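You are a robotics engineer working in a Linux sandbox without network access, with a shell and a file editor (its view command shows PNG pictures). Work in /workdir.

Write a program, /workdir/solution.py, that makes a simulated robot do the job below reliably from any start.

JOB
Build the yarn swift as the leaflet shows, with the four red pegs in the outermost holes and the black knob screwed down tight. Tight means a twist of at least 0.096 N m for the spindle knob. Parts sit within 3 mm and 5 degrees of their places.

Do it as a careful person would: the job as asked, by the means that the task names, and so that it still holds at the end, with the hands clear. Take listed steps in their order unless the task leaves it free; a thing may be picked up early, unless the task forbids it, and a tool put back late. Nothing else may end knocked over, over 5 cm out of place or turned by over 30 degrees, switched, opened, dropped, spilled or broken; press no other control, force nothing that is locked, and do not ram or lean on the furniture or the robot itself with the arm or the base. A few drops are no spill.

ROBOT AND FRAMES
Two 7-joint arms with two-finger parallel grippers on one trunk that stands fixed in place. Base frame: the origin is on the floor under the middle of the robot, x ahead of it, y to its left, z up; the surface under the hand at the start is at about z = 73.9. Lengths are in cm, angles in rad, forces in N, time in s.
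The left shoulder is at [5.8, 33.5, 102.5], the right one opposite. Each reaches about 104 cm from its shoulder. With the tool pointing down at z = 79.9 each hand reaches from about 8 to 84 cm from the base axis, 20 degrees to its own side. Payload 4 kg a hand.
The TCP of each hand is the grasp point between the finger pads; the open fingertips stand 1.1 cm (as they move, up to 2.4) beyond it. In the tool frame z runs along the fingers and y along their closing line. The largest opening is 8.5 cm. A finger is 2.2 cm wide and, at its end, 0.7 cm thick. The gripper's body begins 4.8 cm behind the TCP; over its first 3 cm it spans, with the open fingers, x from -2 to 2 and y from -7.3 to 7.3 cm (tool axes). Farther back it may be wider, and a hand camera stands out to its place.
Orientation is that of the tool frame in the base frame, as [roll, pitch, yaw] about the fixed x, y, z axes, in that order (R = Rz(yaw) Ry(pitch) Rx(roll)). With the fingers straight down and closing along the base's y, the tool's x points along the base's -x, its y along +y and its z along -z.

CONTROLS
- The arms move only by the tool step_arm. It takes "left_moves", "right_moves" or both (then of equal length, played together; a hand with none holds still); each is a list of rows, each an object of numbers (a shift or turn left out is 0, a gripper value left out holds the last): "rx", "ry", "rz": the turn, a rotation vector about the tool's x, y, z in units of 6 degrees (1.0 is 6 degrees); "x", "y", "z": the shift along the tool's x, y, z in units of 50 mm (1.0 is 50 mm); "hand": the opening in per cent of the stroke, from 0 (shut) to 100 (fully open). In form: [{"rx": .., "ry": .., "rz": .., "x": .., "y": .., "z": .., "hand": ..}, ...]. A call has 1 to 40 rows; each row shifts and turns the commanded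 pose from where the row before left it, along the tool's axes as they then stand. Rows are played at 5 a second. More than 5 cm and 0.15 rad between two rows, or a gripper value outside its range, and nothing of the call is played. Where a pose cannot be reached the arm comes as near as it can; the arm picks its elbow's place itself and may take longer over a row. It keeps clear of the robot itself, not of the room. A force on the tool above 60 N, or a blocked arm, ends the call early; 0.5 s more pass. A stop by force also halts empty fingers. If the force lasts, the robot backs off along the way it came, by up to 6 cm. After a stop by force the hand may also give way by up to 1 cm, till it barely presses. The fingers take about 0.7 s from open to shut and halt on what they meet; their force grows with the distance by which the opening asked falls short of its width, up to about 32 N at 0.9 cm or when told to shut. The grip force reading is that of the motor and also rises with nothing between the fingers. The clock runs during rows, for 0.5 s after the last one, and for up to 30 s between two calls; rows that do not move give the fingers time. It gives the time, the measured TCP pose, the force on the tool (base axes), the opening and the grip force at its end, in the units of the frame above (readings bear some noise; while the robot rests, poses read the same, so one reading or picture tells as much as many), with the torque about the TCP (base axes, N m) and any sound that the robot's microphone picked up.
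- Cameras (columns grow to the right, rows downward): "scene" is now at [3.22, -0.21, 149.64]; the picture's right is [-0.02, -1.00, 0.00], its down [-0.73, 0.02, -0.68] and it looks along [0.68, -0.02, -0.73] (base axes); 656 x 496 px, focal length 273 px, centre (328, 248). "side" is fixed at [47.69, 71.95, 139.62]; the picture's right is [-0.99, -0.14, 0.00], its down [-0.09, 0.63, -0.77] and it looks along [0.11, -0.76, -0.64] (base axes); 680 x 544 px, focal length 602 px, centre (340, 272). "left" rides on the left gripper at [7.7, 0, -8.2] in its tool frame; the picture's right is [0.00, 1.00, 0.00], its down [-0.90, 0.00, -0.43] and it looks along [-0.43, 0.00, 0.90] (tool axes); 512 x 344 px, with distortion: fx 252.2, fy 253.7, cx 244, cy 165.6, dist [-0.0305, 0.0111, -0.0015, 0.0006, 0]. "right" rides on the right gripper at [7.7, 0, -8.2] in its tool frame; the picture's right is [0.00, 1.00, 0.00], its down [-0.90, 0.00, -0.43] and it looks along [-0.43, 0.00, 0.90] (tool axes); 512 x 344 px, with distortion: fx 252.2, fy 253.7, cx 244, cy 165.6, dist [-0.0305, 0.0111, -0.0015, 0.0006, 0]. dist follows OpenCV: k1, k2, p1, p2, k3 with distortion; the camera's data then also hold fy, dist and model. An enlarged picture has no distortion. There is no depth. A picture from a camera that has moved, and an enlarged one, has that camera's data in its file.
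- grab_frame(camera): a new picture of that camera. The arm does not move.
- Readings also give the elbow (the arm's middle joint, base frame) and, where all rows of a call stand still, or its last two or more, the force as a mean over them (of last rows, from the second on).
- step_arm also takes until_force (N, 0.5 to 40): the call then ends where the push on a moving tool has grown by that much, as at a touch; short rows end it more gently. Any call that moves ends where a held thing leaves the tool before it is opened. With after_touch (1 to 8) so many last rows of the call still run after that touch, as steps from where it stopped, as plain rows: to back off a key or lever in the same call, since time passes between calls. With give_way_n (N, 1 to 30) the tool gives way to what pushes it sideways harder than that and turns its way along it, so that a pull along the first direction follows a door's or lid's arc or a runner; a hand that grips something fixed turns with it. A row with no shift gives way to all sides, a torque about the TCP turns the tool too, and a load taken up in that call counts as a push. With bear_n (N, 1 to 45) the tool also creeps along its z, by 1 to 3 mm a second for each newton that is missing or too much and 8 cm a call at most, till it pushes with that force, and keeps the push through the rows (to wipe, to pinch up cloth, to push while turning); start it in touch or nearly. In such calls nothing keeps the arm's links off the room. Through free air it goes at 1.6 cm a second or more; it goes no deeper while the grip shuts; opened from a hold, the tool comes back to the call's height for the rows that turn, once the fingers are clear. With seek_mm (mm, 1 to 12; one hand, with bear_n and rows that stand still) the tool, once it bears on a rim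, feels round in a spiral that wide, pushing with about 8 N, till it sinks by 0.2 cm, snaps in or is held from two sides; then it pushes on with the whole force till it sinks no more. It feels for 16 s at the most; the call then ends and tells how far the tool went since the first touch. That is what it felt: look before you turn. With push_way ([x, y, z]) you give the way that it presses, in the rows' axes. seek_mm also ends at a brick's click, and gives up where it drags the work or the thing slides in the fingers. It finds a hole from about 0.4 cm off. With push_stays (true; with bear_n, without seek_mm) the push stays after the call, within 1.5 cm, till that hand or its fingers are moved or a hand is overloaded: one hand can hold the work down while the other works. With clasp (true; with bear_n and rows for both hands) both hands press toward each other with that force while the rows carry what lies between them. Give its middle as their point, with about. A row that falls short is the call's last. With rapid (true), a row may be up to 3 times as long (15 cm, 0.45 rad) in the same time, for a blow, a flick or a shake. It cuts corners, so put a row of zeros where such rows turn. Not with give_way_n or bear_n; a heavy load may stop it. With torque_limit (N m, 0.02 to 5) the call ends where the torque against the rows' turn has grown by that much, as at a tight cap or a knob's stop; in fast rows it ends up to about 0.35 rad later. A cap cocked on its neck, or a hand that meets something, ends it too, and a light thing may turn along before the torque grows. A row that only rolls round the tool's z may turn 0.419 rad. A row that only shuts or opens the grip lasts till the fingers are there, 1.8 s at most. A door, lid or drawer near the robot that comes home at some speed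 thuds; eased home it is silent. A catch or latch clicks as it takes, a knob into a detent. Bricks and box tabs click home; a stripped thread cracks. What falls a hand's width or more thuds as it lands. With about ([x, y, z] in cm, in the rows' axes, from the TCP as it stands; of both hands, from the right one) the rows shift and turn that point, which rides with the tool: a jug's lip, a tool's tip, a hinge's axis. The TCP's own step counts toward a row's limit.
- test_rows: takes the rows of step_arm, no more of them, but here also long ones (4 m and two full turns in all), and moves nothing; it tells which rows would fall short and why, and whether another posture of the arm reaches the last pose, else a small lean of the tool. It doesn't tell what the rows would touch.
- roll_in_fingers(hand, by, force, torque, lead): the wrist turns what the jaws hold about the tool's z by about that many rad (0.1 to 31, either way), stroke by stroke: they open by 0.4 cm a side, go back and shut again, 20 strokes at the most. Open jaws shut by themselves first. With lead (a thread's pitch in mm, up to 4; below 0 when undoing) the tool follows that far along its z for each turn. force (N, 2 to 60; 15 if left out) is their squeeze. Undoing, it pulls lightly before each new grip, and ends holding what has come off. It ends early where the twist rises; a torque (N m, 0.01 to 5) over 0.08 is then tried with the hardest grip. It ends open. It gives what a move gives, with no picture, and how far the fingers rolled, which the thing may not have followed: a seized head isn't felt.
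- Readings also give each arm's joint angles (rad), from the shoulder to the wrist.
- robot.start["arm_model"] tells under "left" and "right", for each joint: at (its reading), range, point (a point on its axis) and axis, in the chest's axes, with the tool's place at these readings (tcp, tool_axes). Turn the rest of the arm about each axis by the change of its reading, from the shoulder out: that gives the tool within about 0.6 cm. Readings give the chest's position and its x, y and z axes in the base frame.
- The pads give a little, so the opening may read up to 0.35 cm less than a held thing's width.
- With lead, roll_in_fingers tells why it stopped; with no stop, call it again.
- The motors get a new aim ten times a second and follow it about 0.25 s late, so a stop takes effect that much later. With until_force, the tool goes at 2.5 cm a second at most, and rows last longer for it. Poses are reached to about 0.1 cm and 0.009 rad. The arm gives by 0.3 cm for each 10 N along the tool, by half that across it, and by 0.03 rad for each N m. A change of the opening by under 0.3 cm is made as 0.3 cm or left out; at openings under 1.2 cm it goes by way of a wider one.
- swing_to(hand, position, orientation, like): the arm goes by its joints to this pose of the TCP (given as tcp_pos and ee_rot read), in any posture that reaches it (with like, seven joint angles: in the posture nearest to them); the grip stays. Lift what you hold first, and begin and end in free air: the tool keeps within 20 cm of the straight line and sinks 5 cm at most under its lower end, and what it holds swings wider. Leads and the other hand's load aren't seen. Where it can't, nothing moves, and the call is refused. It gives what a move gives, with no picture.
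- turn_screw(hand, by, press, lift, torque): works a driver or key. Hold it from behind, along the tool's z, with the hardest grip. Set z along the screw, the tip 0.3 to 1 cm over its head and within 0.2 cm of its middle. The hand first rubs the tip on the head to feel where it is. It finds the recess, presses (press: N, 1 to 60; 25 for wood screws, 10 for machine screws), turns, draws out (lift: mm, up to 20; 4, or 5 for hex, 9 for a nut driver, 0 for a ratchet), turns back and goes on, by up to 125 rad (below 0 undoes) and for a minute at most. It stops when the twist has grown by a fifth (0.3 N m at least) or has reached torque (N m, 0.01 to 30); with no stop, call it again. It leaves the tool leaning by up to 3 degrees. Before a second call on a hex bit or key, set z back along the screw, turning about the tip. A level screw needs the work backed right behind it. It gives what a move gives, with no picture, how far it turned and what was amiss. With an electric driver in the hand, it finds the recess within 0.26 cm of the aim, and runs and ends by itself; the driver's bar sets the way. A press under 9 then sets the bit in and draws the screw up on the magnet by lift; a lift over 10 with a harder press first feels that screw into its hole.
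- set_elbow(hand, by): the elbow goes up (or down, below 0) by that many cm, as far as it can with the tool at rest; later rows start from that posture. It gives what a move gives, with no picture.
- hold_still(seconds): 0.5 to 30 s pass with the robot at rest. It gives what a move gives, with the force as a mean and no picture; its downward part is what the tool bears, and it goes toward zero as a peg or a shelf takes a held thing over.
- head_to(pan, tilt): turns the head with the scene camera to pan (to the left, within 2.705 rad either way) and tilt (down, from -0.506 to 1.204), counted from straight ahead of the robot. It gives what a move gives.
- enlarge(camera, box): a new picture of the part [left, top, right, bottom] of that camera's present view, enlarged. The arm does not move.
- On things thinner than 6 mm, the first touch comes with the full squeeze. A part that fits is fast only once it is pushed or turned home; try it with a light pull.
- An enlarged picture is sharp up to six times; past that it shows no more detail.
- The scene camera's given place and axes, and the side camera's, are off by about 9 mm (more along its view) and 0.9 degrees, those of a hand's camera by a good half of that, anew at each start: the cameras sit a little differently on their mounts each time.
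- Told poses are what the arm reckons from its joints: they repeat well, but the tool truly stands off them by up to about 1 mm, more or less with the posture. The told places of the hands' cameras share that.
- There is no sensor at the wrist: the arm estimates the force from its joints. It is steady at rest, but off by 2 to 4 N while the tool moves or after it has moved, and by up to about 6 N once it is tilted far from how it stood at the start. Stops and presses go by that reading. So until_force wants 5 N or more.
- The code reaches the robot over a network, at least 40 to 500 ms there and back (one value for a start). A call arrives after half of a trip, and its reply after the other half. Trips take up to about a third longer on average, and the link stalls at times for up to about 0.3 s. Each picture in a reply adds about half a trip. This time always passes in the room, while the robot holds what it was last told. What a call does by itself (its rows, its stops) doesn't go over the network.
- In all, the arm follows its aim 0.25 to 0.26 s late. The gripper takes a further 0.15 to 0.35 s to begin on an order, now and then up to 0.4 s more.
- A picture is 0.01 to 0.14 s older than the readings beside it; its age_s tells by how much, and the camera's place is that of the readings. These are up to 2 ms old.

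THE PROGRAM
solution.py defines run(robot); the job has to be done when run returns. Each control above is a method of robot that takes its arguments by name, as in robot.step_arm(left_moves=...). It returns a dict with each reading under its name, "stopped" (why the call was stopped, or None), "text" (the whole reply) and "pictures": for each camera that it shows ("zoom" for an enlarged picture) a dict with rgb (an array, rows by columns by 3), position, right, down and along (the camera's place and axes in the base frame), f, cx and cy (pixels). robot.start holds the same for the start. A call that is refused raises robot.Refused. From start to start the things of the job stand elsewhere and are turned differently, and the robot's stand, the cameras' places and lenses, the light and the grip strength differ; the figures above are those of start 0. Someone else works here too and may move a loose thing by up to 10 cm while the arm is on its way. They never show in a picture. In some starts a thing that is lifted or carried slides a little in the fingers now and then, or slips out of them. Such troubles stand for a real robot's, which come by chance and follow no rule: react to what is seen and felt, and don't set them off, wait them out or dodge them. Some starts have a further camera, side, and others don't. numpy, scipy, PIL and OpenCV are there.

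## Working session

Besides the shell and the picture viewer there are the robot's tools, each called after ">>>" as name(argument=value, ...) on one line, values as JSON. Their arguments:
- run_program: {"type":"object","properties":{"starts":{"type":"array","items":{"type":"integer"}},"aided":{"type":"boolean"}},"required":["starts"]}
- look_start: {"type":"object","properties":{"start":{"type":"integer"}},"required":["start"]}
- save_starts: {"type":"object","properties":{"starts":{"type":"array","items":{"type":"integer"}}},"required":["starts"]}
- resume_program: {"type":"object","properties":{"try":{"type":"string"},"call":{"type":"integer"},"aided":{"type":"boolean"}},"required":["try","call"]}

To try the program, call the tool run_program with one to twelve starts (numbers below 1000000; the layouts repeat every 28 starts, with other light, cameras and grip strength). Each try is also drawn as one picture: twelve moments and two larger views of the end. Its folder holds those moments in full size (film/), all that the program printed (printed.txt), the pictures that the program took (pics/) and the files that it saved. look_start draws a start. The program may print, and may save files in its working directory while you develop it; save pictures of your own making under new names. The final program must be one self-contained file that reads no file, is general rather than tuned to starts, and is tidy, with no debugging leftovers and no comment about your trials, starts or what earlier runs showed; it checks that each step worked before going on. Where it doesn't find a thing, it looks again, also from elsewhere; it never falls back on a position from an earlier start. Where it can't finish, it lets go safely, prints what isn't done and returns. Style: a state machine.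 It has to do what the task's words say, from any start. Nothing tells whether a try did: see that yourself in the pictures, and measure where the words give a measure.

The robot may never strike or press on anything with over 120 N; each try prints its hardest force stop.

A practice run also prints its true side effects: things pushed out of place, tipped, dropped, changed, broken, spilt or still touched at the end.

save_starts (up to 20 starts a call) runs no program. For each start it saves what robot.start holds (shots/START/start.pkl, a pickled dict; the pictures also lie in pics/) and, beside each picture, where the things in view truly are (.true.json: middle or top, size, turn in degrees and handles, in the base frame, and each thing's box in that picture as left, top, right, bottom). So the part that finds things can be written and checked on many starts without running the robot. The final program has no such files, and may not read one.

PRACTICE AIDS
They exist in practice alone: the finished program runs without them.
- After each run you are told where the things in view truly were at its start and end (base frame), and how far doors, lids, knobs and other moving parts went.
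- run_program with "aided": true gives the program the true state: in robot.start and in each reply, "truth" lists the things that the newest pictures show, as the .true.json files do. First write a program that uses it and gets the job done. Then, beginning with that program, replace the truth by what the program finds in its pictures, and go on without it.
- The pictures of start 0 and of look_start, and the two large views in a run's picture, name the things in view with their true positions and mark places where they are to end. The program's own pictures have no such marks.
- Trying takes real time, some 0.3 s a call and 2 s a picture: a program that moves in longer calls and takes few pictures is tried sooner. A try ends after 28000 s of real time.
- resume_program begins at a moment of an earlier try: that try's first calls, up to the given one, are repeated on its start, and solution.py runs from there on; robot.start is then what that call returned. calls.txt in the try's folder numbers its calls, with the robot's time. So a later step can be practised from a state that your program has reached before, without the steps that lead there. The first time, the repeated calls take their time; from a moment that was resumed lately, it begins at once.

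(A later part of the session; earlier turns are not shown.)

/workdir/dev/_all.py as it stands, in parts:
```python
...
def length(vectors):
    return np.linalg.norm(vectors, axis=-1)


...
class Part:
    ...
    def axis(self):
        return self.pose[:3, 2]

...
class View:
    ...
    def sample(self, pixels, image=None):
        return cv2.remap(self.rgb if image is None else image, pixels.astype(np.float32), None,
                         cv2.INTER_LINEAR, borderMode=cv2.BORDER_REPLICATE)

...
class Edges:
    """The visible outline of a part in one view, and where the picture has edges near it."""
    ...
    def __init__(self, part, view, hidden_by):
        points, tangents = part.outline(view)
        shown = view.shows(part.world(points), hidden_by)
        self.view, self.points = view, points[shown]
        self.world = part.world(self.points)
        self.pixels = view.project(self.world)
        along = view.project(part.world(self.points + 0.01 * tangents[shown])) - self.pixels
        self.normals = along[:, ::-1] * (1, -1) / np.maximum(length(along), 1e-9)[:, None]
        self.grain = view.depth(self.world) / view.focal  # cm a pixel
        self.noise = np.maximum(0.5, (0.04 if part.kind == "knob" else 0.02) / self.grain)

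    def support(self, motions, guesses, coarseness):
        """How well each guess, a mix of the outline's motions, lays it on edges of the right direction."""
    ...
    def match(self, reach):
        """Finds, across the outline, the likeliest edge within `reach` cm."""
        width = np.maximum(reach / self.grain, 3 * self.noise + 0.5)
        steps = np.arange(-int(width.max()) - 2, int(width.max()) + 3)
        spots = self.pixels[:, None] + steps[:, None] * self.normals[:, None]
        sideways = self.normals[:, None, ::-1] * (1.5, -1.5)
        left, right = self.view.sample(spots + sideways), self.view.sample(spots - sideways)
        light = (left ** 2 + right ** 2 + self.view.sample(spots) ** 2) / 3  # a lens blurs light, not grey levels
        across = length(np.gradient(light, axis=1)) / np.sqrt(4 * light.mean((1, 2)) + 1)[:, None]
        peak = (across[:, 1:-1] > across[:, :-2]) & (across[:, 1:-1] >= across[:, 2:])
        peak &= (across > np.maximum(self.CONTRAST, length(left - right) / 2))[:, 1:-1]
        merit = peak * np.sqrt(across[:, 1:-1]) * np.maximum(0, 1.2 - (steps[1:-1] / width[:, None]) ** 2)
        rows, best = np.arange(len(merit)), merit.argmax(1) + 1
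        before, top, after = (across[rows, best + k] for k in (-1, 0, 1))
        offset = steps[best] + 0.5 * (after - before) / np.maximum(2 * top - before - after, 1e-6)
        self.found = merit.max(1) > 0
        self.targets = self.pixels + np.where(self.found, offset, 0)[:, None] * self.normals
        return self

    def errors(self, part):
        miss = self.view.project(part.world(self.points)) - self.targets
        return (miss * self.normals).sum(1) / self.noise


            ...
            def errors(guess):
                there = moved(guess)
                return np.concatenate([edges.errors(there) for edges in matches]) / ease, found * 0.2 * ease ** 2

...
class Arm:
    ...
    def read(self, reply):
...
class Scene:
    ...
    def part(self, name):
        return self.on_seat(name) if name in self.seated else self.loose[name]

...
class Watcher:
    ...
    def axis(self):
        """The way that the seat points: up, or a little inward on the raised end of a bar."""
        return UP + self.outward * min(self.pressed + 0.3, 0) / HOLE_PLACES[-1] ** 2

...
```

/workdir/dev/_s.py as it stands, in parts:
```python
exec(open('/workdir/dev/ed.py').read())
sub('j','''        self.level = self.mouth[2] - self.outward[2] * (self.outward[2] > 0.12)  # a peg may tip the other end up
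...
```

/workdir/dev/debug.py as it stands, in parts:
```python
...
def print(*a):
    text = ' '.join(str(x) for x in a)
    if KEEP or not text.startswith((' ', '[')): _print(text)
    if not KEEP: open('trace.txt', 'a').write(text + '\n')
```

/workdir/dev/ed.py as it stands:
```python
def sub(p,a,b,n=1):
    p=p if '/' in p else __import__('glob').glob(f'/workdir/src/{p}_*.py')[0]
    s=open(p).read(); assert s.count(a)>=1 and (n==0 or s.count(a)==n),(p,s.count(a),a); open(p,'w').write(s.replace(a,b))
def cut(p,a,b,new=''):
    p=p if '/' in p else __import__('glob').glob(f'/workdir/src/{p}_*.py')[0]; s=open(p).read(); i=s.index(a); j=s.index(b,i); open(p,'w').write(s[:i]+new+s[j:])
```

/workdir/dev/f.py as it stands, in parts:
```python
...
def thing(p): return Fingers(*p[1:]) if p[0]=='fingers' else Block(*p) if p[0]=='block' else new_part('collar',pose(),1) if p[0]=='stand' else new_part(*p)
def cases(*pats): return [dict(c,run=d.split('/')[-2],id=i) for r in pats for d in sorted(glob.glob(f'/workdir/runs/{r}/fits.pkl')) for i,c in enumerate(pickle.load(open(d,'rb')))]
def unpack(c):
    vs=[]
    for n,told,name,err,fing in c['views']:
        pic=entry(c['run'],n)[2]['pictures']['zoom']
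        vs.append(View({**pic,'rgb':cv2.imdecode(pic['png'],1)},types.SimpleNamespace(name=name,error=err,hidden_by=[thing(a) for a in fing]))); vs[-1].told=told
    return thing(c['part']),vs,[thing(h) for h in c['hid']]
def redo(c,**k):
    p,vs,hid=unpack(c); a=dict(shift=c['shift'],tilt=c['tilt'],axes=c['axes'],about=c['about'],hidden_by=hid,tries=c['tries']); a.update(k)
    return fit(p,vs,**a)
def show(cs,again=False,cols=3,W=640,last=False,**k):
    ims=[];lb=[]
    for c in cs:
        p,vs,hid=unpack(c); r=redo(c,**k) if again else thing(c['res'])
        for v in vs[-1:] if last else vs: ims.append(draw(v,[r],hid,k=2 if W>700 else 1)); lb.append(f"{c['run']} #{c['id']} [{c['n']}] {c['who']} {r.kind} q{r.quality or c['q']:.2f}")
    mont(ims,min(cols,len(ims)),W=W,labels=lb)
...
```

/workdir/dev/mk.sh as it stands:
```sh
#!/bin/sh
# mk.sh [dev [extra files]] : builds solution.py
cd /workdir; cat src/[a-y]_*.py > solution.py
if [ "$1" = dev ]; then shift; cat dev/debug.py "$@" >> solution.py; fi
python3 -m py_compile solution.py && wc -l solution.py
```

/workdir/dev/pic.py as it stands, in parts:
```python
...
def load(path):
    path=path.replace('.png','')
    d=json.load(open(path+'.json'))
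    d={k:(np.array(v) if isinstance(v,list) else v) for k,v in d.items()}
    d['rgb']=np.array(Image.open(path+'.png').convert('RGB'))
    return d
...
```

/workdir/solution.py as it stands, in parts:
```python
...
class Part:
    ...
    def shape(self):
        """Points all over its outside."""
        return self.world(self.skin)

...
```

```bash
cd /workdir && cat > /tmp/s.py <<'E'
import sys; sys.argv=['x']
exec(open('/workdir/dev/f.py').read())
A=cases('053_start258'); B=cases('053_start263')
for c in [A[456],A[494],B[621],B[629],B[699]]:
    p,vs,hid=unpack(c); r=thing(c['res'])
    for v in vs:
        e=Edges(r,v,hid).match(0.06); er=e.errors(r)
        print(c['run'],c['id'],'n',len(er),'found %.2f'%e.found.mean(),'good %.2f'%np.mean(e.found/(1+(er/2)**4)),'grain %.3f'%np.median(e.grain), 'noise %.1f'%np.median(e.noise))
    # profile across one point
    for k in (10,40):
        st=np.arange(-10,11,2); sp=e.pixels[k]+st[:,None]*e.normals[k]
        print(e.found[k], v.sample(sp[None])[0].T.round().astype(int))
show([A[456],B[699]],last=True,W=900,cols=2)
E
python /tmp/s.py
```

```text
053_start258 456 n 45 found 0.76 good 0.38 grain 0.119 noise 0.5
053_start258 456 n 101 found 0.88 good 0.58 grain 0.036 noise 0.6
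True [[194 193 192 192 190 174 149 139 141 142 141]
 [ 62  60  60  60  63  70  83  88  90  91  91]
 [ 55  54  53  53  54  55  61  65  67  67  67]]
True [[172 159 141 121  98  68  57  50  49 113 177]
 [ 51  46  41  38  40  36  34  30  31  91 148]
 [ 46  40  35  32  32  26  24  20  21  78 128]]
053_start258 494 n 49 found 0.86 good 0.44 grain 0.121 noise 0.5
053_start258 494 n 110 found 0.85 good 0.58 grain 0.036 noise 0.5
True [[167 158 151 147 138 126 118 116 123 126 129]
 [ 67  56  48  44  39  35  36  41  54  59  64]
 [ 58  48  40  37  32  28  28  31  41  43  48]]
True [[179 174 168 157 141 122 108 108 113 117 120]
 [ 51  47  46  43  40  45  58  66  70  73  74]
 [ 44  40  38  34  29  32  40  45  49  51  52]]
053_start263 621 n 59 found 0.75 good 0.53 grain 0.121 noise 0.5
053_start263 621 n 135 found 0.84 good 0.49 grain 0.035 noise 0.6
True [[188 177 166 148 128 107 108 115 121 125 126]
 [137 126 116 102  87  69  68  71  75  77  78]
 [ 61  53  48  42  37  29  31  33  36  36  37]]
True [[183 172 157 145 134 133 142 149 153 156 156]
 [ 67  63  61  69  79  84  93  96  99 100 100]
 [ 19  18  18  27  38  43  48  49  50  51  51]]
053_start263 629 n 70 found 0.89 good 0.61 grain 0.081 noise 0.5
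053_start263 629 n 138 found 0.86 good 0.58 grain 0.034 noise 0.6
True [[105 100  98  94  90  79  55  53  57  62  64]
 [ 79  75  73  70  66  58  36  34  38  40  40]
 [ 42  40  38  35  35  33  17  16  18  21  20]]
True [[145 137 126 115 104  94  95  98 101 102 103]
 [ 55  51  47  49  57  59  62  65  65  65  67]
 [ 18  17  15  20  26  26  29  33  33  32  33]]
053_start263 699 n 59 found 0.75 good 0.31 grain 0.121 noise 0.5
053_start263 699 n 133 found 0.59 good 0.53 grain 0.035 noise 0.6
True [[195 184 172 157 138 117 113 118 126 131 133]
 [143 132 121 109  96  77  71  74  79  81  82]
 [ 65  56  49  46  44  35  34  34  36  37  37]]
False [[201 193 183 168 149 147 145 153 161 163 163]
 [ 73  70  67  64  65  85  92  99 104 106 105]
 [ 22  19  17  17  19  38  43  50  54  55  53]]
```

View /workdir/dev/m.png

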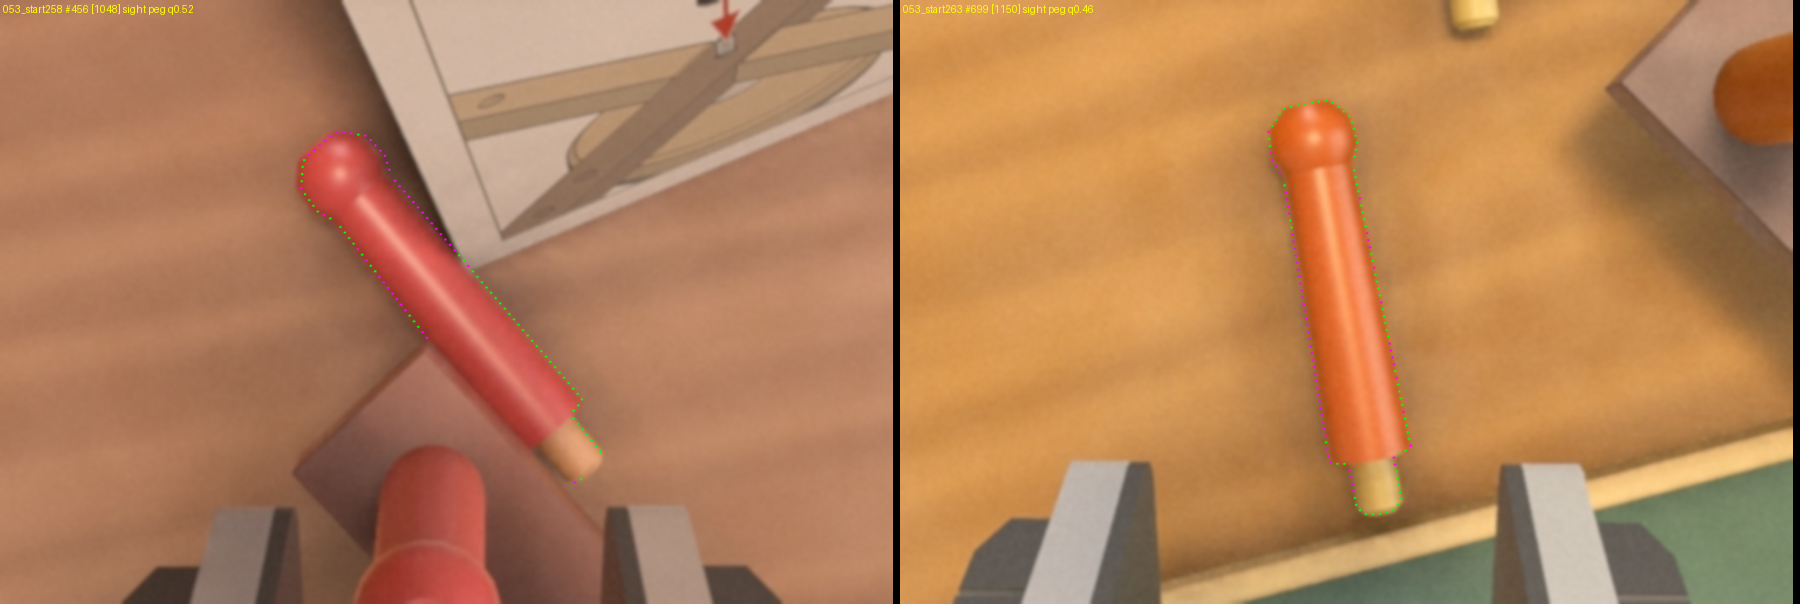

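```bash
cd /workdir && sed -n 18,75p src/b_parts.py; cat dev/h.py | head -20; cat > /tmp/s.py <<'E'
import sys; sys.argv=['x']
exec(open('/workdir/dev/f.py').read())
C=cases('053_*','042_*','041_*')
import collections
n=collections.Counter()
for c in C:
    if c['part'][0]=='peg' and abs(c['part'][1][2,2])<0.7:
        r=thing(c['res']); ts=[t for t in c['truth'] if 'peg' in t['name']]
        if not ts: n[c['who'],'none']+=1; continue
        t=min(ts,key=lambda t:length(r.middle-t['centre'])); e=length(r.middle-t['centre'])
        n[c['who'],'true' if e<0.9 and t['tilt']>45 else 'false' if e>3 else 'mid', c['q']>0.45]+=1
for k in sorted(n,key=str): print(k,n[k])
E
time python /tmp/s.py
```

```text
            [(0.727, 7.2), (0.895, 7.62), (0.858, 8.16), (0.49, PEG_HEIGHT)]],
}


class Part:
    """One thing of the kit; its origin is the middle of its underside."""
    overturned = False
    likely, clear = 0.53, 0.72  # shares of its outline that have to show for it to be found, and to leave no doubt

    def __init__(self, kind, placed, scale):
        self.kind, self.pose, self.scale = kind, placed, scale
        self.quality = 0.0

    @property
    def place(self):
        return self.pose[:3, 3]

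    @property
    def axis(self):
        return self.pose[:3, 2]

    @property
    def middle(self):
        return self.world(UP * self.height / 2)

    @property
    def upright(self):
        return self.axis[2] > 0.998

    @property
    def shape(self):
        """Points all over its outside."""
        return self.world(self.skin)

    @property
    def close_up(self):
        """What a close look at it has to show."""
        return np.vstack([self.world(self.focus), around(self.middle, max(3.0, self.height / 2))])

    def at(self, placed):
        twin = copy.copy(self)
        twin.pose = placed
        return twin

    def world(self, points):
        return carried(self.pose, np.asarray(points) * self.scale)

    def local(self, points):
        return carried(np.linalg.inv(self.pose), points) / self.scale

    def moved(self, shift=(0, 0, 0), spin=np.eye(3), about=np.zeros(3)):
        return self.at(pose(about + shift - spin @ about, spin) @ self.pose)

    def gripped(self, tool):
        """The part as it lies once the tool's pads have squared and centred it."""
        closing = tool[:3, 1]
        return self.moved(closing * ((tool[:3, 3] - self.middle) @ closing),
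                          turn(np.cross(self.flank(closing), closing)), self.middle)
import sys,glob,os,pickle,time,json; sys.path.insert(0,'/workdir/dev')
from lg import *
src=''.join(open(f).read() for f in sorted(glob.glob('/workdir/src/[a-y]_*.py')))
open('/workdir/dev/_all.py','w').write(src)
exec(compile(src,'/workdir/dev/_all.py','exec'))
def tr(e,k): return [t for t in e['truth'] if k in t['name']]
def tscale(L):
    return [t for e in L for t in e['truth'] if 'arm' in t['name']][0]['size'][0]/42
def tpart(t,k,s):
    c=np.array(t['centre']); c[2]-=t['size'][2]/2
    return new_part(k,pose(c,turn(UP*t['yaw']*DEG)),s)
def draw(view,parts,hidden_by=(),g=0.8,k=1):
    im=(255*(np.clip(view.rgb,0,255)/255)**g).astype(np.uint8)
    if k!=1: im=cv2.resize(im,None,fx=k,fy=k)
    for p in parts:
        E=Edges(p,view,hidden_by)
        if not len(E.points): continue
        E.match(0.06); ok=E.found&(abs(E.errors(p))<2)
        for (u,v),o in zip((E.pixels+.5)*k-.5,ok): cv2.circle(im,(int(round(u*16)),int(round(v*16))),12,(0,255,0) if o else (255,0,255),-1,cv2.LINE_AA,4)
    return im
('candidates', 'false', False) 923
('candidates', 'false', True) 1091
('candidates', 'mid', False) 204
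('candidates', 'mid', True) 500
('candidates', 'true', False) 16
('candidates', 'true', True) 535
('confirm', 'false', False) 16
('confirm', 'false', True) 60
('confirm', 'mid', False) 33
('confirm', 'mid', True) 33
('confirm', 'true', False) 5
('confirm', 'true', True) 264
('sight', 'false', False) 36
('sight', 'false', True) 4
('sight', 'mid', False) 5
('sight', 'mid', True) 4
('sight', 'true', False) 2
('sight', 'true', True) 257
('sight_load', 'true', True) 25
real	0m4.745s
user	0m4.735s
sys	0m0.149s
```

```bash
cd /workdir && python - <<'E'
exec(open('/workdir/dev/ed.py').read())
sub('c','''        self.noise = np.maximum(0.5, (0.04 if part.kind == "knob" else 0.02) / self.grain)
''','''        self.noise = np.maximum(0.5, (0.04 if part.kind == "knob" else 0.02) / self.grain)
        self.by_hue = part.kind == "peg" and abs(part.axis[2]) < 0.7  # on wood its shading outdoes its outline
''')
sub('c','''        across = length(np.gradient(light, axis=1)) / np.sqrt(4 * light.mean((1, 2)) + 1)[:, None]
''','''        slope, hue = np.gradient(light, axis=1), light / (length(light) + 1)[..., None]
        slope -= KK[0] * self.by_hue * hue * (slope * hue).sum(2, keepdims=True)
        across = length(slope) / np.sqrt(4 * light.mean((1, 2)) + 1)[:, None] * (KK[1] if self.by_hue else 1)
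''')
E
cat > /tmp/s.py <<'E'
import sys; half=int(sys.argv[1]); sys.argv=['x']
exec(open('/workdir/dev/f.py').read())
cv2.setNumThreads(1)
import random; random.seed(1)
C=cases('053_*','042_*','041_*'); S=[]
for c in C:
    if c['part'][0]=='peg' and abs(c['part'][1][2,2])<0.7:
        r=thing(c['res']); ts=[t for t in c['truth'] if 'peg' in t['name']]
        t=min(ts,key=lambda t:length(r.middle-t['centre'])); e=length(r.middle-t['centre']); c['t']=t
        k='true' if e<0.9 and t['tilt']>45 else 'false' if e>3 else 'mid'
        g=None
        if k=='true' and c['who']=='sight': g='sightlow' if c['q']<0.75 else 'sighthi' if random.random()<0.15 else None
        if k=='true' and c['who']=='candidates' and random.random()<0.1: g='cand'+c['views'][0][2][0].replace('r','l')
        if k=='true' and c['who']=='sight_load' and random.random()<0.5: g='load'
        if k=='false' and c['who']=='sight': g='fsight'
        if k=='false' and c['who']=='candidates' and c['q']>0.62 and random.random()<0.2: g='fcand'
        if g: c['g']=g; S.append(c)
S=S[:len(S)//2] if half==0 else S[len(S)//2:]
out=[]
for c in S:
    try:
        row=[]
        for KK in ((0,1),(0.5,1.4),(0.7,2),(0.7,1.4)):
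            r=redo(c); row.append((r.quality,length(r.middle-c['t']['centre'])))
        out.append((c['g'],c['run'],c['id'],row))
    except Exception as x: pass
pickle.dump(out,open(f'/tmp/o{half}.pkl','wb'))
E
time (OMP_NUM_THREADS=1 timeout 500 python /tmp/s.py 0 & OMP_NUM_THREADS=1 timeout 500 python /tmp/s.py 1; wait)
cat > /tmp/r.py <<'E'
import pickle,numpy as np
np.set_printoptions(precision=2,suppress=True,linewidth=200)
O=pickle.load(open('/tmp/o0.pkl','rb'))+pickle.load(open('/tmp/o1.pkl','rb'))
for g in sorted({o[0] for o in O}):
    a=np.array([o[3] for o in O if o[0]==g])
    print(g,len(a),'q10',np.percentile(a[...,0],10,axis=0),'med',np.median(a[...,0],0),'q90',np.percentile(a[...,0],90,axis=0),'>.6',(a[...,0]>.6).mean(0),'err',np.median(a[...,1],0))
E
python /tmp/r.py
```

```text
candl 15 q10 [0.52 0.48 0.47 0.41] med [0.75 0.75 0.87 0.81] q90 [0.96 0.98 0.98 0.97] >.6 [0.6  0.73 0.73 0.73] err [0.32 0.34 0.31 0.41]
cands 40 q10 [0.5  0.48 0.48 0.44] med [0.65 0.73 0.78 0.72] q90 [0.91 0.94 0.93 0.91] >.6 [0.7  0.57 0.57 0.57] err [0.51 0.5  0.52 0.51]
fcand 82 q10 [0.63 0.58 0.58 0.54] med [0.74 0.73 0.71 0.7 ] q90 [0.95 0.95 0.95 0.92] >.6 [1.   0.84 0.84 0.67] err [10.1  10.1  10.14 10.08]
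fsight 40 q10 [0.14 0.15 0.14 0.13] med [0.22 0.2  0.18 0.33] q90 [0.41 0.39 0.36 0.38] >.6 [0. 0. 0. 0.] err [5.46 5.45 5.45 5.45]
load 13 q10 [0.89 0.87 0.9  0.87] med [0.96 0.97 0.97 0.95] q90 [0.98 0.99 0.99 0.99] >.6 [1. 1. 1. 1.] err [0.1  0.1  0.11 0.11]
sighthi 36 q10 [0.78 0.83 0.85 0.82] med [0.87 0.93 0.95 0.94] q90 [0.96 0.98 0.98 0.98] >.6 [1. 1. 1. 1.] err [0.15 0.11 0.11 0.11]
sightlow 35 q10 [0.47 0.66 0.83 0.8 ] med [0.58 0.77 0.86 0.83] q90 [0.73 0.83 0.92 0.89] >.6 [0.4 1.  1.  1. ] err [0.22 0.19 0.16 0.17]
real	1m24.369s
user	2m32.018s
sys	0m2.535s
```

```bash
cd /workdir && python - <<'E'
exec(open('/workdir/dev/ed.py').read())
sub('c','''        slope, hue = np.gradient(light, axis=1), light / (length(light) + 1)[..., None]
        slope -= KK[0] * self.by_hue * hue * (slope * hue).sum(2, keepdims=True)
        across = length(slope) / np.sqrt(4 * light.mean((1, 2)) + 1)[:, None] * (KK[1] if self.by_hue else 1)
''','''        slope = np.gradient(light, axis=1)
        if self.by_hue:
            hue = light / (length(light) + 1)[..., None]
            slope = 2 * (slope - 0.7 * hue * (slope * hue).sum(2, keepdims=True))
        across = length(slope) / np.sqrt(4 * light.mean((1, 2)) + 1)[:, None]
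''')
sub('c','''  # on wood its shading outdoes its outline''','''  # lying on wood, it stands out by hue alone''')
E
cat > /tmp/s.py <<'E'
import sys; half=int(sys.argv[1]); sys.argv=['x']
exec(open('/workdir/dev/f.py').read())
cv2.setNumThreads(1)
import random; random.seed(1)
C=cases('053_*','042_*','041_*'); G={}
for c in C:
    if c['part'][0]=='peg' and abs(c['part'][1][2,2])<0.7 and c['who'] in('candidates','confirm'):
        r=thing(c['res']); ts=[t for t in c['truth'] if 'peg' in t['name']]
        t=min(ts,key=lambda t:length(r.middle-t['centre'])); e=length(r.middle-t['centre']); c['t']=t
        if e<1.2 and t['tilt']>45: G.setdefault((c['run'],c['n'],c['who']+c['views'][0][2][0].replace('r','l')),[]).append(c)
K=[k for k in G if random.random()<0.5]
K=K[:len(K)//2] if half==0 else K[len(K)//2:]
out=[]
for k in K:
    try:
        c=max(G[k],key=lambda c:c['q']); r=redo(c)
        out.append((k[2],c['run'],c['id'],[(c['q'],length(thing(c['res']).middle-c['t']['centre'])),(r.quality,length(r.middle-c['t']['centre']))]))
    except Exception as x: pass
pickle.dump(out,open(f'/tmp/o{half}.pkl','wb'))
E
time (OMP_NUM_THREADS=1 timeout 500 python /tmp/s.py 0 & OMP_NUM_THREADS=1 timeout 500 python /tmp/s.py 1; wait); python /tmp/r.py; cat dev/res.py
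```

```text
candidatesl 44 q10 [0.64 0.72] med [0.93 0.93] q90 [0.99 0.98] >.6 [0.91 0.98] err [0.29 0.3 ]
candidatess 62 q10 [0.68 0.64] med [0.83 0.86] q90 [0.96 0.96] >.6 [0.97 0.9 ] err [0.49 0.47]
confirms 133 q10 [0.71 0.69] med [0.89 0.9 ] q90 [0.97 0.98] >.6 [0.96 0.96] err [0.16 0.16]
"""res.py RUN CALL [state]: writes dev/_resume.py, to be appended by mk.sh dev dev/_resume.py"""
import sys,pickle,cv2,numpy as np
d=f'/workdir/runs/{sys.argv[1]}'; n=int(sys.argv[2])
S=[s for s in pickle.load(open(d+'/states.pkl','rb')) if s[0]==n and s[1] in (sys.argv[3:] or [s[1]])][0]
P={k:{**{a:np.asarray(p[a]).tolist() for a in('position','right','down','along','f','cx','cy')},'shape':cv2.imdecode(p['png'],1).shape} for k,p in pickle.load(open(d+'/log00.pkl','rb'))[0][2]['pictures'].items() if k!='zoom'}
open('/workdir/dev/_resume.py','w').write(f'RESUME = {(S[1],S[2],P)!r}\n'); print(S[:2])
real	0m19.844s
user	0m36.057s
sys	0m1.566s
```

```bash
cd /workdir && python dev/res.py 053_start258 1043 detour && dev/mk.sh dev dev/_resume.py
```

```text
(1043, 'detour')
2379 solution.py
```

>>> resume_program(try="053_start258", call=1043, aided=true)

```text
start 258: the program ran to its end; ended at 1573 s after 225 calls; force stops 0; side effects: none; picture: runs/054_start258/film.png
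truly, at the start (base frame, cm): swift foot middle [60.5, 17.3, 77.7], turned -87.0 degrees; bearing collar middle [64.7, -6.7, 74.9], turned 17.0 degrees; pale swift arm middle [41.4, 35.1, 75.0], turned -87.0 degrees; dark swift arm middle [49.6, -2.1, 75.0], turned -87.0 degrees; red swift peg middle [56.4, 51.9, 78.6], turned -87.0 degrees; red swift peg middle [62.2, 52.2, 78.6], turned -87.0 degrees; red swift peg middle [56.7, 46.1, 78.6], turned -87.0 degrees; red swift peg middle [62.5, 46.4, 78.6], turned -87.0 degrees; spindle knob middle [65.3, -12.8, 75.6], turned -110.0 degrees; green project tray middle [54.5, 17.0, 74.5], turned -87.0 degrees
truly, at the end (base frame, cm): swift foot middle [60.7, 17.5, 77.7], turned -96.0 degrees; bearing collar middle [60.7, 17.5, 77.2], turned 16.0 degrees; pale swift arm middle [60.7, 17.4, 78.8], turned -20.0 degrees; dark swift arm middle [60.7, 17.4, 78.8], turned 69.0 degrees; red swift peg middle [67.6, 35.5, 82.8], turned -57.0 degrees; red swift peg middle [53.7, -0.6, 82.8], turned -117.0 degrees; red swift peg middle [42.6, 24.1, 82.8], turned -18.0 degrees; red swift peg middle [78.8, 10.8, 82.8], turned 106.0 degrees; spindle knob middle [60.7, 17.5, 81.3], turned 25.0 degrees
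The yarn swift is built.
```

```bash
cd /workdir && ls runs | tail -3 && dev/mk.sh && awk 'length>120' solution.py | wc -l && python -c "import ast;ast.parse(open('solution.py').read())" && python -c "import solution" && grep -n "KK\|DEV\|pickle\|open(\|truth" solution.py; cp solution.py dev/solution_055.py; rm -rf dev/src_055; cp -r src dev/src_055
```

```text
053_start265
053_start27
054_start258
2258 solution.py
0
```

>>> run_program(starts=[280,281,282,283,284,285,286,287,288,289,290,291])

```text
start 280: the program ran to its end; ended at 1223 s after 827 calls; force stops 0; side effects: none; picture: runs/055_start280/film.png
truly, at the start (base frame, cm): swift foot middle [67.4, -1.4, 78.0], turned -96.0 degrees; bearing collar middle [60.8, -29.8, 75.3], turned -61.0 degrees; pale swift arm middle [50.0, 12.5, 75.4], turned 82.0 degrees; dark swift arm middle [53.6, -18.7, 75.4], turned -96.0 degrees; red swift peg middle [68.8, 33.0, 79.0], turned -96.0 degrees; red swift peg middle [74.5, 32.5, 79.0], turned -96.0 degrees; red swift peg middle [68.2, 27.3, 79.0], turned -96.0 degrees; red swift peg middle [73.9, 26.8, 79.0], turned -96.0 degrees; spindle knob middle [58.3, -34.7, 75.9], turned -104.0 degrees; green project tray middle [61.4, -0.8, 74.9], turned -96.0 degrees
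truly, at the end (base frame, cm): swift foot middle [61.7, 11.1, 78.0], turned -113.0 degrees; bearing collar middle [61.7, 11.1, 77.6], turned -80.0 degrees; pale swift arm middle [61.7, 11.1, 79.2], turned 97.0 degrees; dark swift arm middle [61.6, 11.1, 79.1], turned 7.0 degrees; red swift peg middle [42.6, 8.8, 83.1], turned -145.0 degrees; red swift peg middle [64.0, -7.8, 83.1], turned -96.0 degrees; red swift peg middle [80.6, 13.4, 83.1], turned -96.0 degrees; red swift peg middle [59.4, 30.1, 83.1], turned -95.0 degrees; spindle knob middle [61.7, 11.1, 81.6], turned 173.0 degrees
The yarn swift is built.

start 281: the program ran to its end; ended at 1104 s after 818 calls; force stops 0; side effects: none; picture: runs/055_start281/film.png
truly, at the start (base frame, cm): swift foot middle [67.3, -11.6, 78.8], turned -98.0 degrees; bearing collar middle [64.5, -33.8, 76.0], turned -43.0 degrees; pale swift arm middle [53.0, 9.9, 76.1], turned 81.0 degrees; dark swift arm middle [52.9, -28.6, 76.1], turned -98.0 degrees; red swift peg middle [69.8, 23.1, 79.8], turned -98.0 degrees; red swift peg middle [75.6, 22.3, 79.8], turned -98.0 degrees; red swift peg middle [69.1, 17.3, 79.8], turned -98.0 degrees; red swift peg middle [74.8, 16.6, 79.8], turned -98.0 degrees; spindle knob middle [59.8, -44.3, 76.7], turned -79.0 degrees; green project tray middle [61.4, -10.8, 75.7], turned -98.0 degrees
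truly, at the end (base frame, cm): swift foot middle [63.6, 4.1, 78.8], turned -99.0 degrees; bearing collar middle [63.6, 4.1, 78.3], turned -3.0 degrees; pale swift arm middle [63.7, 4.1, 80.0], turned -174.0 degrees; dark swift arm middle [63.6, 4.1, 79.9], turned -84.0 degrees; red swift peg middle [61.6, 23.2, 83.9], turned -98.0 degrees; red swift peg middle [82.8, 6.2, 83.9], turned -98.0 degrees; red swift peg middle [65.7, -15.1, 83.9], turned -107.0 degrees; red swift peg middle [44.5, 1.9, 83.9], turned -157.0 degrees; spindle knob middle [63.6, 4.1, 82.4], turned -129.0 degrees
The yarn swift is built.

start 282: the program ran to its end; ended at 1040 s after 791 calls; force stops 0; side effects: none; picture: runs/055_start282/film.png
truly, at the start (base frame, cm): swift foot middle [65.1, -15.0, 78.9], turned -95.0 degrees; bearing collar middle [63.6, -41.2, 76.1], turned -52.0 degrees; pale swift arm middle [48.2, 0.0, 76.2], turned -95.0 degrees; dark swift arm middle [51.4, -32.8, 76.2], turned -95.0 degrees; red swift peg middle [66.3, 20.1, 79.9], turned -95.0 degrees; red swift peg middle [72.2, 19.6, 79.9], turned -95.0 degrees; red swift peg middle [65.8, 14.3, 79.9], turned -95.0 degrees; red swift peg middle [71.6, 13.8, 79.9], turned -95.0 degrees; spindle knob middle [59.1, -50.0, 76.8], turned 87.0 degrees; green project tray middle [59.2, -14.4, 75.8], turned -95.0 degrees
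truly, at the end (base frame, cm): swift foot middle [59.4, 1.9, 78.9], turned -96.0 degrees; bearing collar middle [59.4, 1.9, 78.4], turned -15.0 degrees; pale swift arm middle [59.4, 1.8, 80.1], turned -81.0 degrees; dark swift arm middle [59.3, 1.8, 80.1], turned -171.0 degrees; red swift peg middle [78.6, 4.8, 84.1], turned -95.0 degrees; red swift peg middle [62.3, -17.4, 84.1], turned -102.0 degrees; red swift peg middle [40.1, -1.2, 84.1], turned -95.0 degrees; red swift peg middle [56.4, 21.1, 84.1], turned -95.0 degrees; spindle knob middle [59.4, 1.9, 82.6], turned -90.0 degrees
The yarn swift is built.

start 283: the program ran to its end; ended at 911 s after 829 calls; force stops 0; side effects: none; picture: runs/055_start283/film.png
truly, at the start (base frame, cm): swift foot middle [62.7, -1.1, 78.6], turned -101.0 degrees; bearing collar middle [52.6, -25.6, 75.8], turned 77.0 degrees; pale swift arm middle [48.5, 20.9, 75.9], turned -101.0 degrees; dark swift arm middle [47.4, -17.5, 75.9], turned -101.0 degrees; red swift peg middle [67.2, 33.6, 79.6], turned -101.0 degrees; red swift peg middle [72.9, 32.5, 79.6], turned -101.0 degrees; red swift peg middle [66.1, 27.9, 79.6], turned -101.0 degrees; red swift peg middle [71.8, 26.8, 79.6], turned -101.0 degrees; spindle knob middle [61.8, -27.4, 76.5], turned 126.0 degrees; green project tray middle [56.8, 0.0, 75.5], turned -101.0 degrees
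truly, at the end (base frame, cm): swift foot middle [62.7, -1.0, 78.6], turned -106.0 degrees; bearing collar middle [62.6, -1.0, 78.1], turned 72.0 degrees; pale swift arm middle [62.7, -1.0, 79.8], turned -64.0 degrees; dark swift arm middle [62.7, -1.0, 79.7], turned -154.0 degrees; red swift peg middle [45.3, -9.6, 83.7], turned -171.0 degrees; red swift peg middle [54.2, 16.4, 83.8], turned -102.0 degrees; red swift peg middle [80.1, 7.5, 83.7], turned -111.0 degrees; red swift peg middle [71.1, -18.5, 83.7], turned -160.0 degrees; spindle knob middle [62.7, -1.0, 82.3], turned 0.0 degrees
The yarn swift is built.

start 284: the program ran to its end; ended at 1099 s after 812 calls; force stops 0; side effects: none; picture: runs/055_start284/film.png
truly, at the start (base frame, cm): swift foot middle [62.0, -11.8, 78.2], turned -93.0 degrees; bearing collar middle [58.3, -34.3, 75.5], turned 38.0 degrees; pale swift arm middle [45.4, 7.6, 75.6], turned -93.0 degrees; dark swift arm middle [49.1, -29.3, 75.6], turned -93.0 degrees; red swift peg middle [61.8, 22.1, 79.1], turned -93.0 degrees; red swift peg middle [67.4, 21.8, 79.1], turned -93.0 degrees; red swift peg middle [61.5, 16.5, 79.1], turned -93.0 degrees; red swift peg middle [67.1, 16.2, 79.1], turned -93.0 degrees; spindle knob middle [53.4, -46.6, 76.1], turned -179.0 degrees; green project tray middle [56.0, -11.4, 75.1], turned -93.0 degrees
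truly, at the end (base frame, cm): swift foot middle [55.4, 0.1, 78.2], turned -96.0 degrees; bearing collar middle [55.4, 0.1, 77.7], turned 77.0 degrees; pale swift arm middle [55.4, 0.2, 79.3], turned -76.0 degrees; dark swift arm middle [55.4, 0.2, 79.3], turned -166.0 degrees; red swift peg middle [73.7, 4.9, 83.1], turned -94.0 degrees; red swift peg middle [60.0, -18.1, 83.2], turned -94.0 degrees; red swift peg middle [37.3, -4.5, 83.1], turned -94.0 degrees; red swift peg middle [50.8, 18.4, 83.2], turned -94.0 degrees; spindle knob middle [55.4, 0.1, 81.7], turned -167.0 degrees
The yarn swift is built.

start 285: the program ran to its end; ended at 1130 s after 854 calls; force stops 0; side effects: none; picture: runs/055_start285/film.png
truly, at the start (base frame, cm): swift foot middle [64.7, -5.7, 78.3], turned -96.0 degrees; bearing collar middle [55.9, -27.9, 75.4], turned 155.0 degrees; pale swift arm middle [48.6, 15.4, 75.5], turned -96.0 degrees; dark swift arm middle [50.5, -23.4, 75.5], turned -96.0 degrees; red swift peg middle [66.5, 29.7, 79.3], turned -96.0 degrees; red swift peg middle [72.4, 29.1, 79.3], turned -96.0 degrees; red swift peg middle [65.8, 23.9, 79.3], turned -96.0 degrees; red swift peg middle [71.7, 23.2, 79.3], turned -96.0 degrees; spindle knob middle [57.6, -42.3, 76.1], turned 30.0 degrees; green project tray middle [58.7, -5.0, 75.1], turned -96.0 degrees
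truly, at the end (base frame, cm): swift foot middle [59.0, 6.9, 78.3], turned -104.0 degrees; bearing collar middle [59.0, 6.9, 77.8], turned -152.0 degrees; pale swift arm middle [59.0, 6.9, 79.5], turned -72.0 degrees; dark swift arm middle [59.0, 7.0, 79.4], turned -162.0 degrees; red swift peg middle [77.7, 13.0, 83.5], turned -97.0 degrees; red swift peg middle [65.0, -11.8, 83.5], turned -97.0 degrees; red swift peg middle [40.3, 0.9, 83.5], turned -157.0 degrees; red swift peg middle [53.0, 25.7, 83.5], turned -96.0 degrees; spindle knob middle [59.0, 6.9, 82.0], turned -45.0 degrees
The yarn swift is built.

start 286: the program ran to its end; ended at 1036 s after 901 calls; force stops 0; side effects: none; picture: runs/055_start286/film.png
truly, at the start (base frame, cm): swift foot middle [60.5, 17.3, 77.7], turned -87.0 degrees; bearing collar middle [64.7, -6.7, 74.9], turned 17.0 degrees; pale swift arm middle [41.4, 35.1, 75.0], turned -87.0 degrees; dark swift arm middle [49.6, -2.1, 75.0], turned -87.0 degrees; red swift peg middle [56.4, 51.9, 78.6], turned -87.0 degrees; red swift peg middle [62.2, 52.2, 78.6], turned -87.0 degrees; red swift peg middle [56.7, 46.1, 78.6], turned -87.0 degrees; red swift peg middle [62.5, 46.4, 78.6], turned -87.0 degrees; spindle knob middle [65.3, -12.8, 75.6], turned -110.0 degrees; green project tray middle [54.5, 17.0, 74.5], turned -87.0 degrees
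truly, at the end (base frame, cm): swift foot middle [60.7, 17.4, 77.7], turned -98.0 degrees; bearing collar middle [60.7, 17.4, 77.2], turned 8.0 degrees; pale swift arm middle [60.7, 17.4, 78.8], turned -51.0 degrees; dark swift arm middle [60.6, 17.4, 78.8], turned 38.0 degrees; red swift peg middle [45.5, 5.4, 82.8], turned -146.0 degrees; red swift peg middle [48.6, 32.4, 82.8], turned -87.0 degrees; red swift peg middle [75.8, 29.4, 82.8], turned -87.0 degrees; red swift peg middle [72.7, 2.3, 82.8], turned -157.0 degrees; spindle knob middle [60.7, 17.4, 81.3], turned 168.0 degrees
The yarn swift is built.

start 287: the program ran to its end; ended at 1094 s after 802 calls; force stops 0; side effects: none; picture: runs/055_start287/film.png
truly, at the start (base frame, cm): swift foot middle [64.8, -2.2, 78.5], turned -100.0 degrees; bearing collar middle [60.0, -25.8, 75.8], turned 140.0 degrees; pale swift arm middle [49.3, 16.0, 75.9], turned -100.0 degrees; dark swift arm middle [50.0, -18.3, 75.9], turned -100.0 degrees; red swift peg middle [68.3, 31.6, 79.4], turned -100.0 degrees; red swift peg middle [73.9, 30.6, 79.4], turned -100.0 degrees; red swift peg middle [67.3, 26.0, 79.4], turned -100.0 degrees; red swift peg middle [72.9, 25.0, 79.4], turned -100.0 degrees; spindle knob middle [55.5, -43.8, 75.9], turned 49.0 degrees; green project tray middle [58.8, -1.2, 75.4], turned -100.0 degrees
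truly, at the end (base frame, cm): swift foot middle [64.7, -1.9, 78.5], turned -110.0 degrees; bearing collar middle [64.7, -1.9, 78.0], turned 130.0 degrees; pale swift arm middle [64.7, -1.8, 79.6], turned -62.0 degrees; dark swift arm middle [64.7, -1.8, 79.6], turned -152.0 degrees; red swift peg middle [73.5, -18.4, 83.5], turned -100.0 degrees; red swift peg middle [55.9, 14.9, 83.5], turned -100.0 degrees; red swift peg middle [81.4, 7.0, 83.4], turned -109.0 degrees; red swift peg middle [48.1, -10.5, 83.4], turned 179.0 degrees; spindle knob middle [64.7, -1.9, 82.0], turned -61.0 degrees
fetch: the collar is not in the hand
The yarn swift is built.

start 288: the program ran to its end; ended at 930 s after 809 calls; force stops 0; side effects: none; picture: runs/055_start288/film.png
truly, at the start (base frame, cm): swift foot middle [61.1, -3.0, 78.4], turned -90.0 degrees; bearing collar middle [64.6, -30.4, 75.7], turned 114.0 degrees; pale swift arm middle [43.6, 15.1, 75.8], turned -90.0 degrees; dark swift arm middle [49.2, -21.0, 75.8], turned -90.0 degrees; red swift peg middle [59.0, 30.3, 79.4], turned -90.0 degrees; red swift peg middle [64.5, 30.3, 79.4], turned -90.0 degrees; red swift peg middle [58.9, 24.8, 79.4], turned -90.0 degrees; red swift peg middle [64.5, 24.7, 79.4], turned -90.0 degrees; spindle knob middle [60.3, -35.8, 76.4], turned 81.0 degrees; green project tray middle [55.1, -3.0, 75.4], turned -90.0 degrees
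truly, at the end (base frame, cm): swift foot middle [61.0, -3.0, 78.4], turned -102.0 degrees; bearing collar middle [61.0, -3.0, 78.0], turned 105.0 degrees; pale swift arm middle [61.1, -2.9, 79.5], turned -58.0 degrees; dark swift arm middle [61.0, -2.9, 79.5], turned -148.0 degrees; red swift peg middle [76.7, 7.0, 83.3], turned -90.0 degrees; red swift peg middle [51.3, 12.9, 83.3], turned -90.0 degrees; red swift peg middle [45.4, -12.8, 83.3], turned -161.0 degrees; red swift peg middle [70.8, -18.7, 83.3], turned -91.0 degrees; spindle knob middle [61.0, -3.0, 81.9], turned -44.0 degrees
The yarn swift is built.

start 289: the program ran to its end; ended at 1113 s after 827 calls; force stops 0; side effects: none; picture: runs/055_start289/film.png
truly, at the start (base frame, cm): swift foot middle [74.4, 14.7, 77.2], turned -86.0 degrees; bearing collar middle [73.7, -16.5, 74.4], turned 155.0 degrees; pale swift arm middle [55.2, 32.4, 74.5], turned -86.0 degrees; dark swift arm middle [63.6, -4.7, 74.5], turned -86.0 degrees; red swift peg middle [70.1, 49.2, 78.2], turned -86.0 degrees; red swift peg middle [75.9, 49.5, 78.2], turned -86.0 degrees; red swift peg middle [70.5, 43.4, 78.2], turned -86.0 degrees; red swift peg middle [76.2, 43.8, 78.2], turned -86.0 degrees; spindle knob middle [71.8, -10.6, 75.1], turned 107.0 degrees
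truly, at the end (base frame, cm): swift foot middle [66.7, 26.6, 77.2], turned -98.0 degrees; bearing collar middle [66.6, 26.6, 76.7], turned 147.0 degrees; pale swift arm middle [66.7, 26.6, 78.4], turned -63.0 degrees; dark swift arm middle [66.7, 26.6, 78.3], turned 27.0 degrees; red swift peg middle [49.5, 17.9, 82.3], turned -87.0 degrees; red swift peg middle [75.4, 9.4, 82.3], turned -86.0 degrees; red swift peg middle [83.8, 35.3, 82.3], turned -86.0 degrees; red swift peg middle [58.0, 43.8, 82.3], turned -86.0 degrees; spindle knob middle [66.7, 26.6, 80.8], turned 5.0 degrees
fetch: the knob is not in the hand
The yarn swift is built.

start 290: the program ran to its end; ended at 1041 s after 837 calls; force stops 0; side effects: none; picture: runs/055_start290/film.png
truly, at the start (base frame, cm): swift foot middle [70.5, -3.6, 78.0], turned -94.0 degrees; bearing collar middle [66.3, -39.3, 75.3], turned -164.0 degrees; pale swift arm middle [54.3, 15.9, 75.4], turned -94.0 degrees; dark swift arm middle [57.4, -20.8, 75.4], turned -94.0 degrees; red swift peg middle [70.8, 30.0, 78.9], turned -94.0 degrees; red swift peg middle [76.4, 29.6, 78.9], turned -94.0 degrees; red swift peg middle [70.4, 24.4, 78.9], turned -94.0 degrees; red swift peg middle [75.9, 24.0, 78.9], turned -94.0 degrees; spindle knob middle [72.4, -34.9, 75.9], turned 28.0 degrees; green project tray middle [64.5, -3.1, 75.0], turned -94.0 degrees
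truly, at the end (base frame, cm): swift foot middle [64.5, 8.9, 78.0], turned -87.0 degrees; bearing collar middle [64.4, 8.9, 77.5], turned -107.0 degrees; pale swift arm middle [64.5, 8.9, 79.1], turned -68.0 degrees; dark swift arm middle [64.5, 8.9, 79.1], turned -158.0 degrees; red swift peg middle [47.2, 2.0, 82.9], turned -155.0 degrees; red swift peg middle [71.3, -8.4, 82.9], turned -95.0 degrees; red swift peg middle [81.8, 15.8, 82.9], turned -95.0 degrees; red swift peg middle [57.6, 26.2, 82.9], turned -95.0 degrees; spindle knob middle [64.5, 8.9, 81.5], turned 83.0 degrees
The yarn swift is built.

start 291: the program ran to its end; ended at 1074 s after 771 calls; force stops 0; side effects: none; picture: runs/055_start291/film.png
truly, at the start (base frame, cm): swift foot middle [63.3, -0.1, 77.3], turned -87.0 degrees; bearing collar middle [63.9, -23.8, 74.6], turned -167.0 degrees; pale swift arm middle [44.5, 17.1, 74.7], turned -87.0 degrees; dark swift arm middle [52.6, -19.0, 74.7], turned -87.0 degrees; red swift peg middle [59.0, 33.5, 78.2], turned -87.0 degrees; red swift peg middle [64.7, 33.8, 78.2], turned -87.0 degrees; red swift peg middle [59.4, 27.8, 78.2], turned -87.0 degrees; red swift peg middle [65.0, 28.2, 78.2], turned -87.0 degrees; spindle knob middle [69.3, -38.4, 75.2], turned -3.0 degrees; green project tray middle [57.3, -0.5, 74.2], turned -87.0 degrees
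truly, at the end (base frame, cm): swift foot middle [63.1, 0.0, 77.3], turned -102.0 degrees; bearing collar middle [63.1, 0.0, 76.8], turned 179.0 degrees; pale swift arm middle [63.1, 0.1, 78.4], turned -57.0 degrees; dark swift arm middle [63.1, 0.0, 78.4], turned -147.0 degrees; red swift peg middle [47.4, -10.3, 82.2], turned -157.0 degrees; red swift peg middle [73.4, -15.6, 82.3], turned -87.0 degrees; red swift peg middle [78.8, 10.3, 82.2], turned -137.0 degrees; red swift peg middle [52.8, 15.8, 82.2], turned -86.0 degrees; spindle knob middle [63.1, 0.0, 80.8], turned 28.0 degrees
The yarn swift is built.
```

```bash
cd /workdir; cmp solution.py dev/solution_055.py && echo same; ls runs/055_start280 runs/055_start280/film; for s in $(seq 280 291); do echo -n "$s: "; grep -c roll_in_fingers runs/055_start$s/calls.txt; grep roll_in_fingers runs/055_start$s/calls.txt | tail -1 | cut -c1-220; done; sed -n '/def tighten/,/def goal/p' solution.py; grep -n -i "trial\|start [0-9]\|debug\|TODO\|earlier" solution.py; head -30 solution.py
python - <<'E'
import cv2,glob,numpy as np
ims=[]
for s in range(280,292):
    f=sorted(glob.glob(f'/workdir/runs/055_start{s}/film/*'))[-1]
    im=cv2.imread(f); im=cv2.resize(im,(480,int(480*im.shape[0]/im.shape[1])),interpolation=cv2.INTER_AREA)
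    im=cv2.copyMakeBorder(im,0,max(0,384-im.shape[0]),0,0,cv2.BORDER_CONSTANT)[:384]
    cv2.putText(im,str(s),(5,375),0,0.8,(0,255,255),2); ims.append(im)
cv2.imwrite('/workdir/dev/end055.png',np.vstack([np.hstack(ims[i:i+4]) for i in (0,4,8)]))
E
```

```text
same
runs/055_start280:
calls.txt
film
film.png
pics
printed.txt
solution.py

runs/055_start280/film:
00_0s.png
01_40s.png
02_79s.png
03_116s.png
04_164s.png
05_230s.png
06_327s.png
07_457s.png
08_766s.png
09_898s.png
10_1052s.png
11_1223s.png
280: 3
394 726.7 s roll_in_fingers
281: 3
388 647.0 s roll_in_fingers
282: 3
393 633.5 s roll_in_fingers
283: 3
360 520.0 s roll_in_fingers
284: 4
387 670.7 s roll_in_fingers
285: 3
384 647.7 s roll_in_fingers
286: 3
371 572.4 s roll_in_fingers
287: 3
373 644.3 s roll_in_fingers
288: 3
352 544.5 s roll_in_fingers
289: 3
415 699.9 s roll_in_fingers
290: 3
393 611.4 s roll_in_fingers
291: 4
360 643.6 s roll_in_fingers
    def tighten(self):
        """Screws the knob down until the twist rises, and looks whether it went down."""
        scene = self.scene
        self.arm = arm = self.nearest_arm(self.goal().place)

        def grasp():
            return self.planner(self.goal()).grasp(arm, arm.inward(self.goal().place), 0, self.goal())

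        self.rest(but=arm)
        arm.grip(opening_for(self.goal()))
        self.travel(arm, grasp().shifted(UP * 5))
        scene.loose["foot"] = sure(settle(scene.loose["foot"], [arm.camera.look()], 0.4, scene.things("foot"), 0.1))
        self.reach_for(grasp())
        for torque in KNOB_TORQUES:
            stopped = arm.read(self.robot.roll_in_fingers(hand=arm.side, by=31, force=15, torque=torque,
                                                          lead=10 * THREAD_PITCH))["stopped"]
            if stopped:
                break
        self.travel(arm, grasp().shifted(UP * 8))
        height = self.post_watcher().height_of(self.goal())
        if not height < 0.25:
            scene.forget("knob")
        if not (height < -THREAD_LENGTH / 2 and "twist" in (stopped or "")):
            raise Setback("the knob is not tight")
        scene.tight = True
        return State.SURVEY

    def recover(self):
        """After a setback: sets a load down, or notes its loss, and begins anew from what is seen."""
        arm = self.arm
        arm.wait(1.5)
        self.rest(but=arm)
        if arm.load and not self.spot:
            if arm.holds():
                self.spot = next(filter(self.placings, self.scene.spots(self.name, arm.held.place)), None)
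                if self.spot:
                    return State.SET_DOWN
            elif length((arm.held.place - self.goal().place)[:2]) < 1.5:
                self.unchecked.add(self.name)
        if arm.load:
            self.put_down()
            if self.name not in self.unchecked:
                self.scene.forget(self.name)
        return State.SURVEY if self.calibrated else State.CALIBRATE

    def stand_down(self):
        """Sets down whatever is still held and takes the hands clear."""
        try:
            if self.arm.load:
                self.put_down()
            self.rest()
        except (Setback, self.robot.Refused) as trouble:
            print(f"The hands may not be clear: {trouble}")

    # ------------------------------------------------------------ choosing

    def goal(self):
"""Builds the yarn swift: collar, pale arm, dark arm, knob, then the four pegs.

The head camera finds the parts; the hand cameras, calibrated on the arms of
the kit, measure them closely by fitting their outlines to the pictures.  Each
pick and each placement is planned for reach and clearance and then checked.
Lengths are in cm and angles in rad; a pose is a 4 x 4 matrix in the base frame.
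"""
import contextlib
import copy
import enum
import itertools
import math
from typing import NamedTuple

import cv2
import numpy as np
from scipy.spatial import ConvexHull
from scipy.spatial.transform import Rotation

DEG = np.pi / 180
AHEAD, _, UP = np.eye(3)


class Setback(Exception):
    """A step did not work; the robot looks round anew and takes it up again."""


# ---------------------------------------------------------------- geometry

def turn(vector):
```

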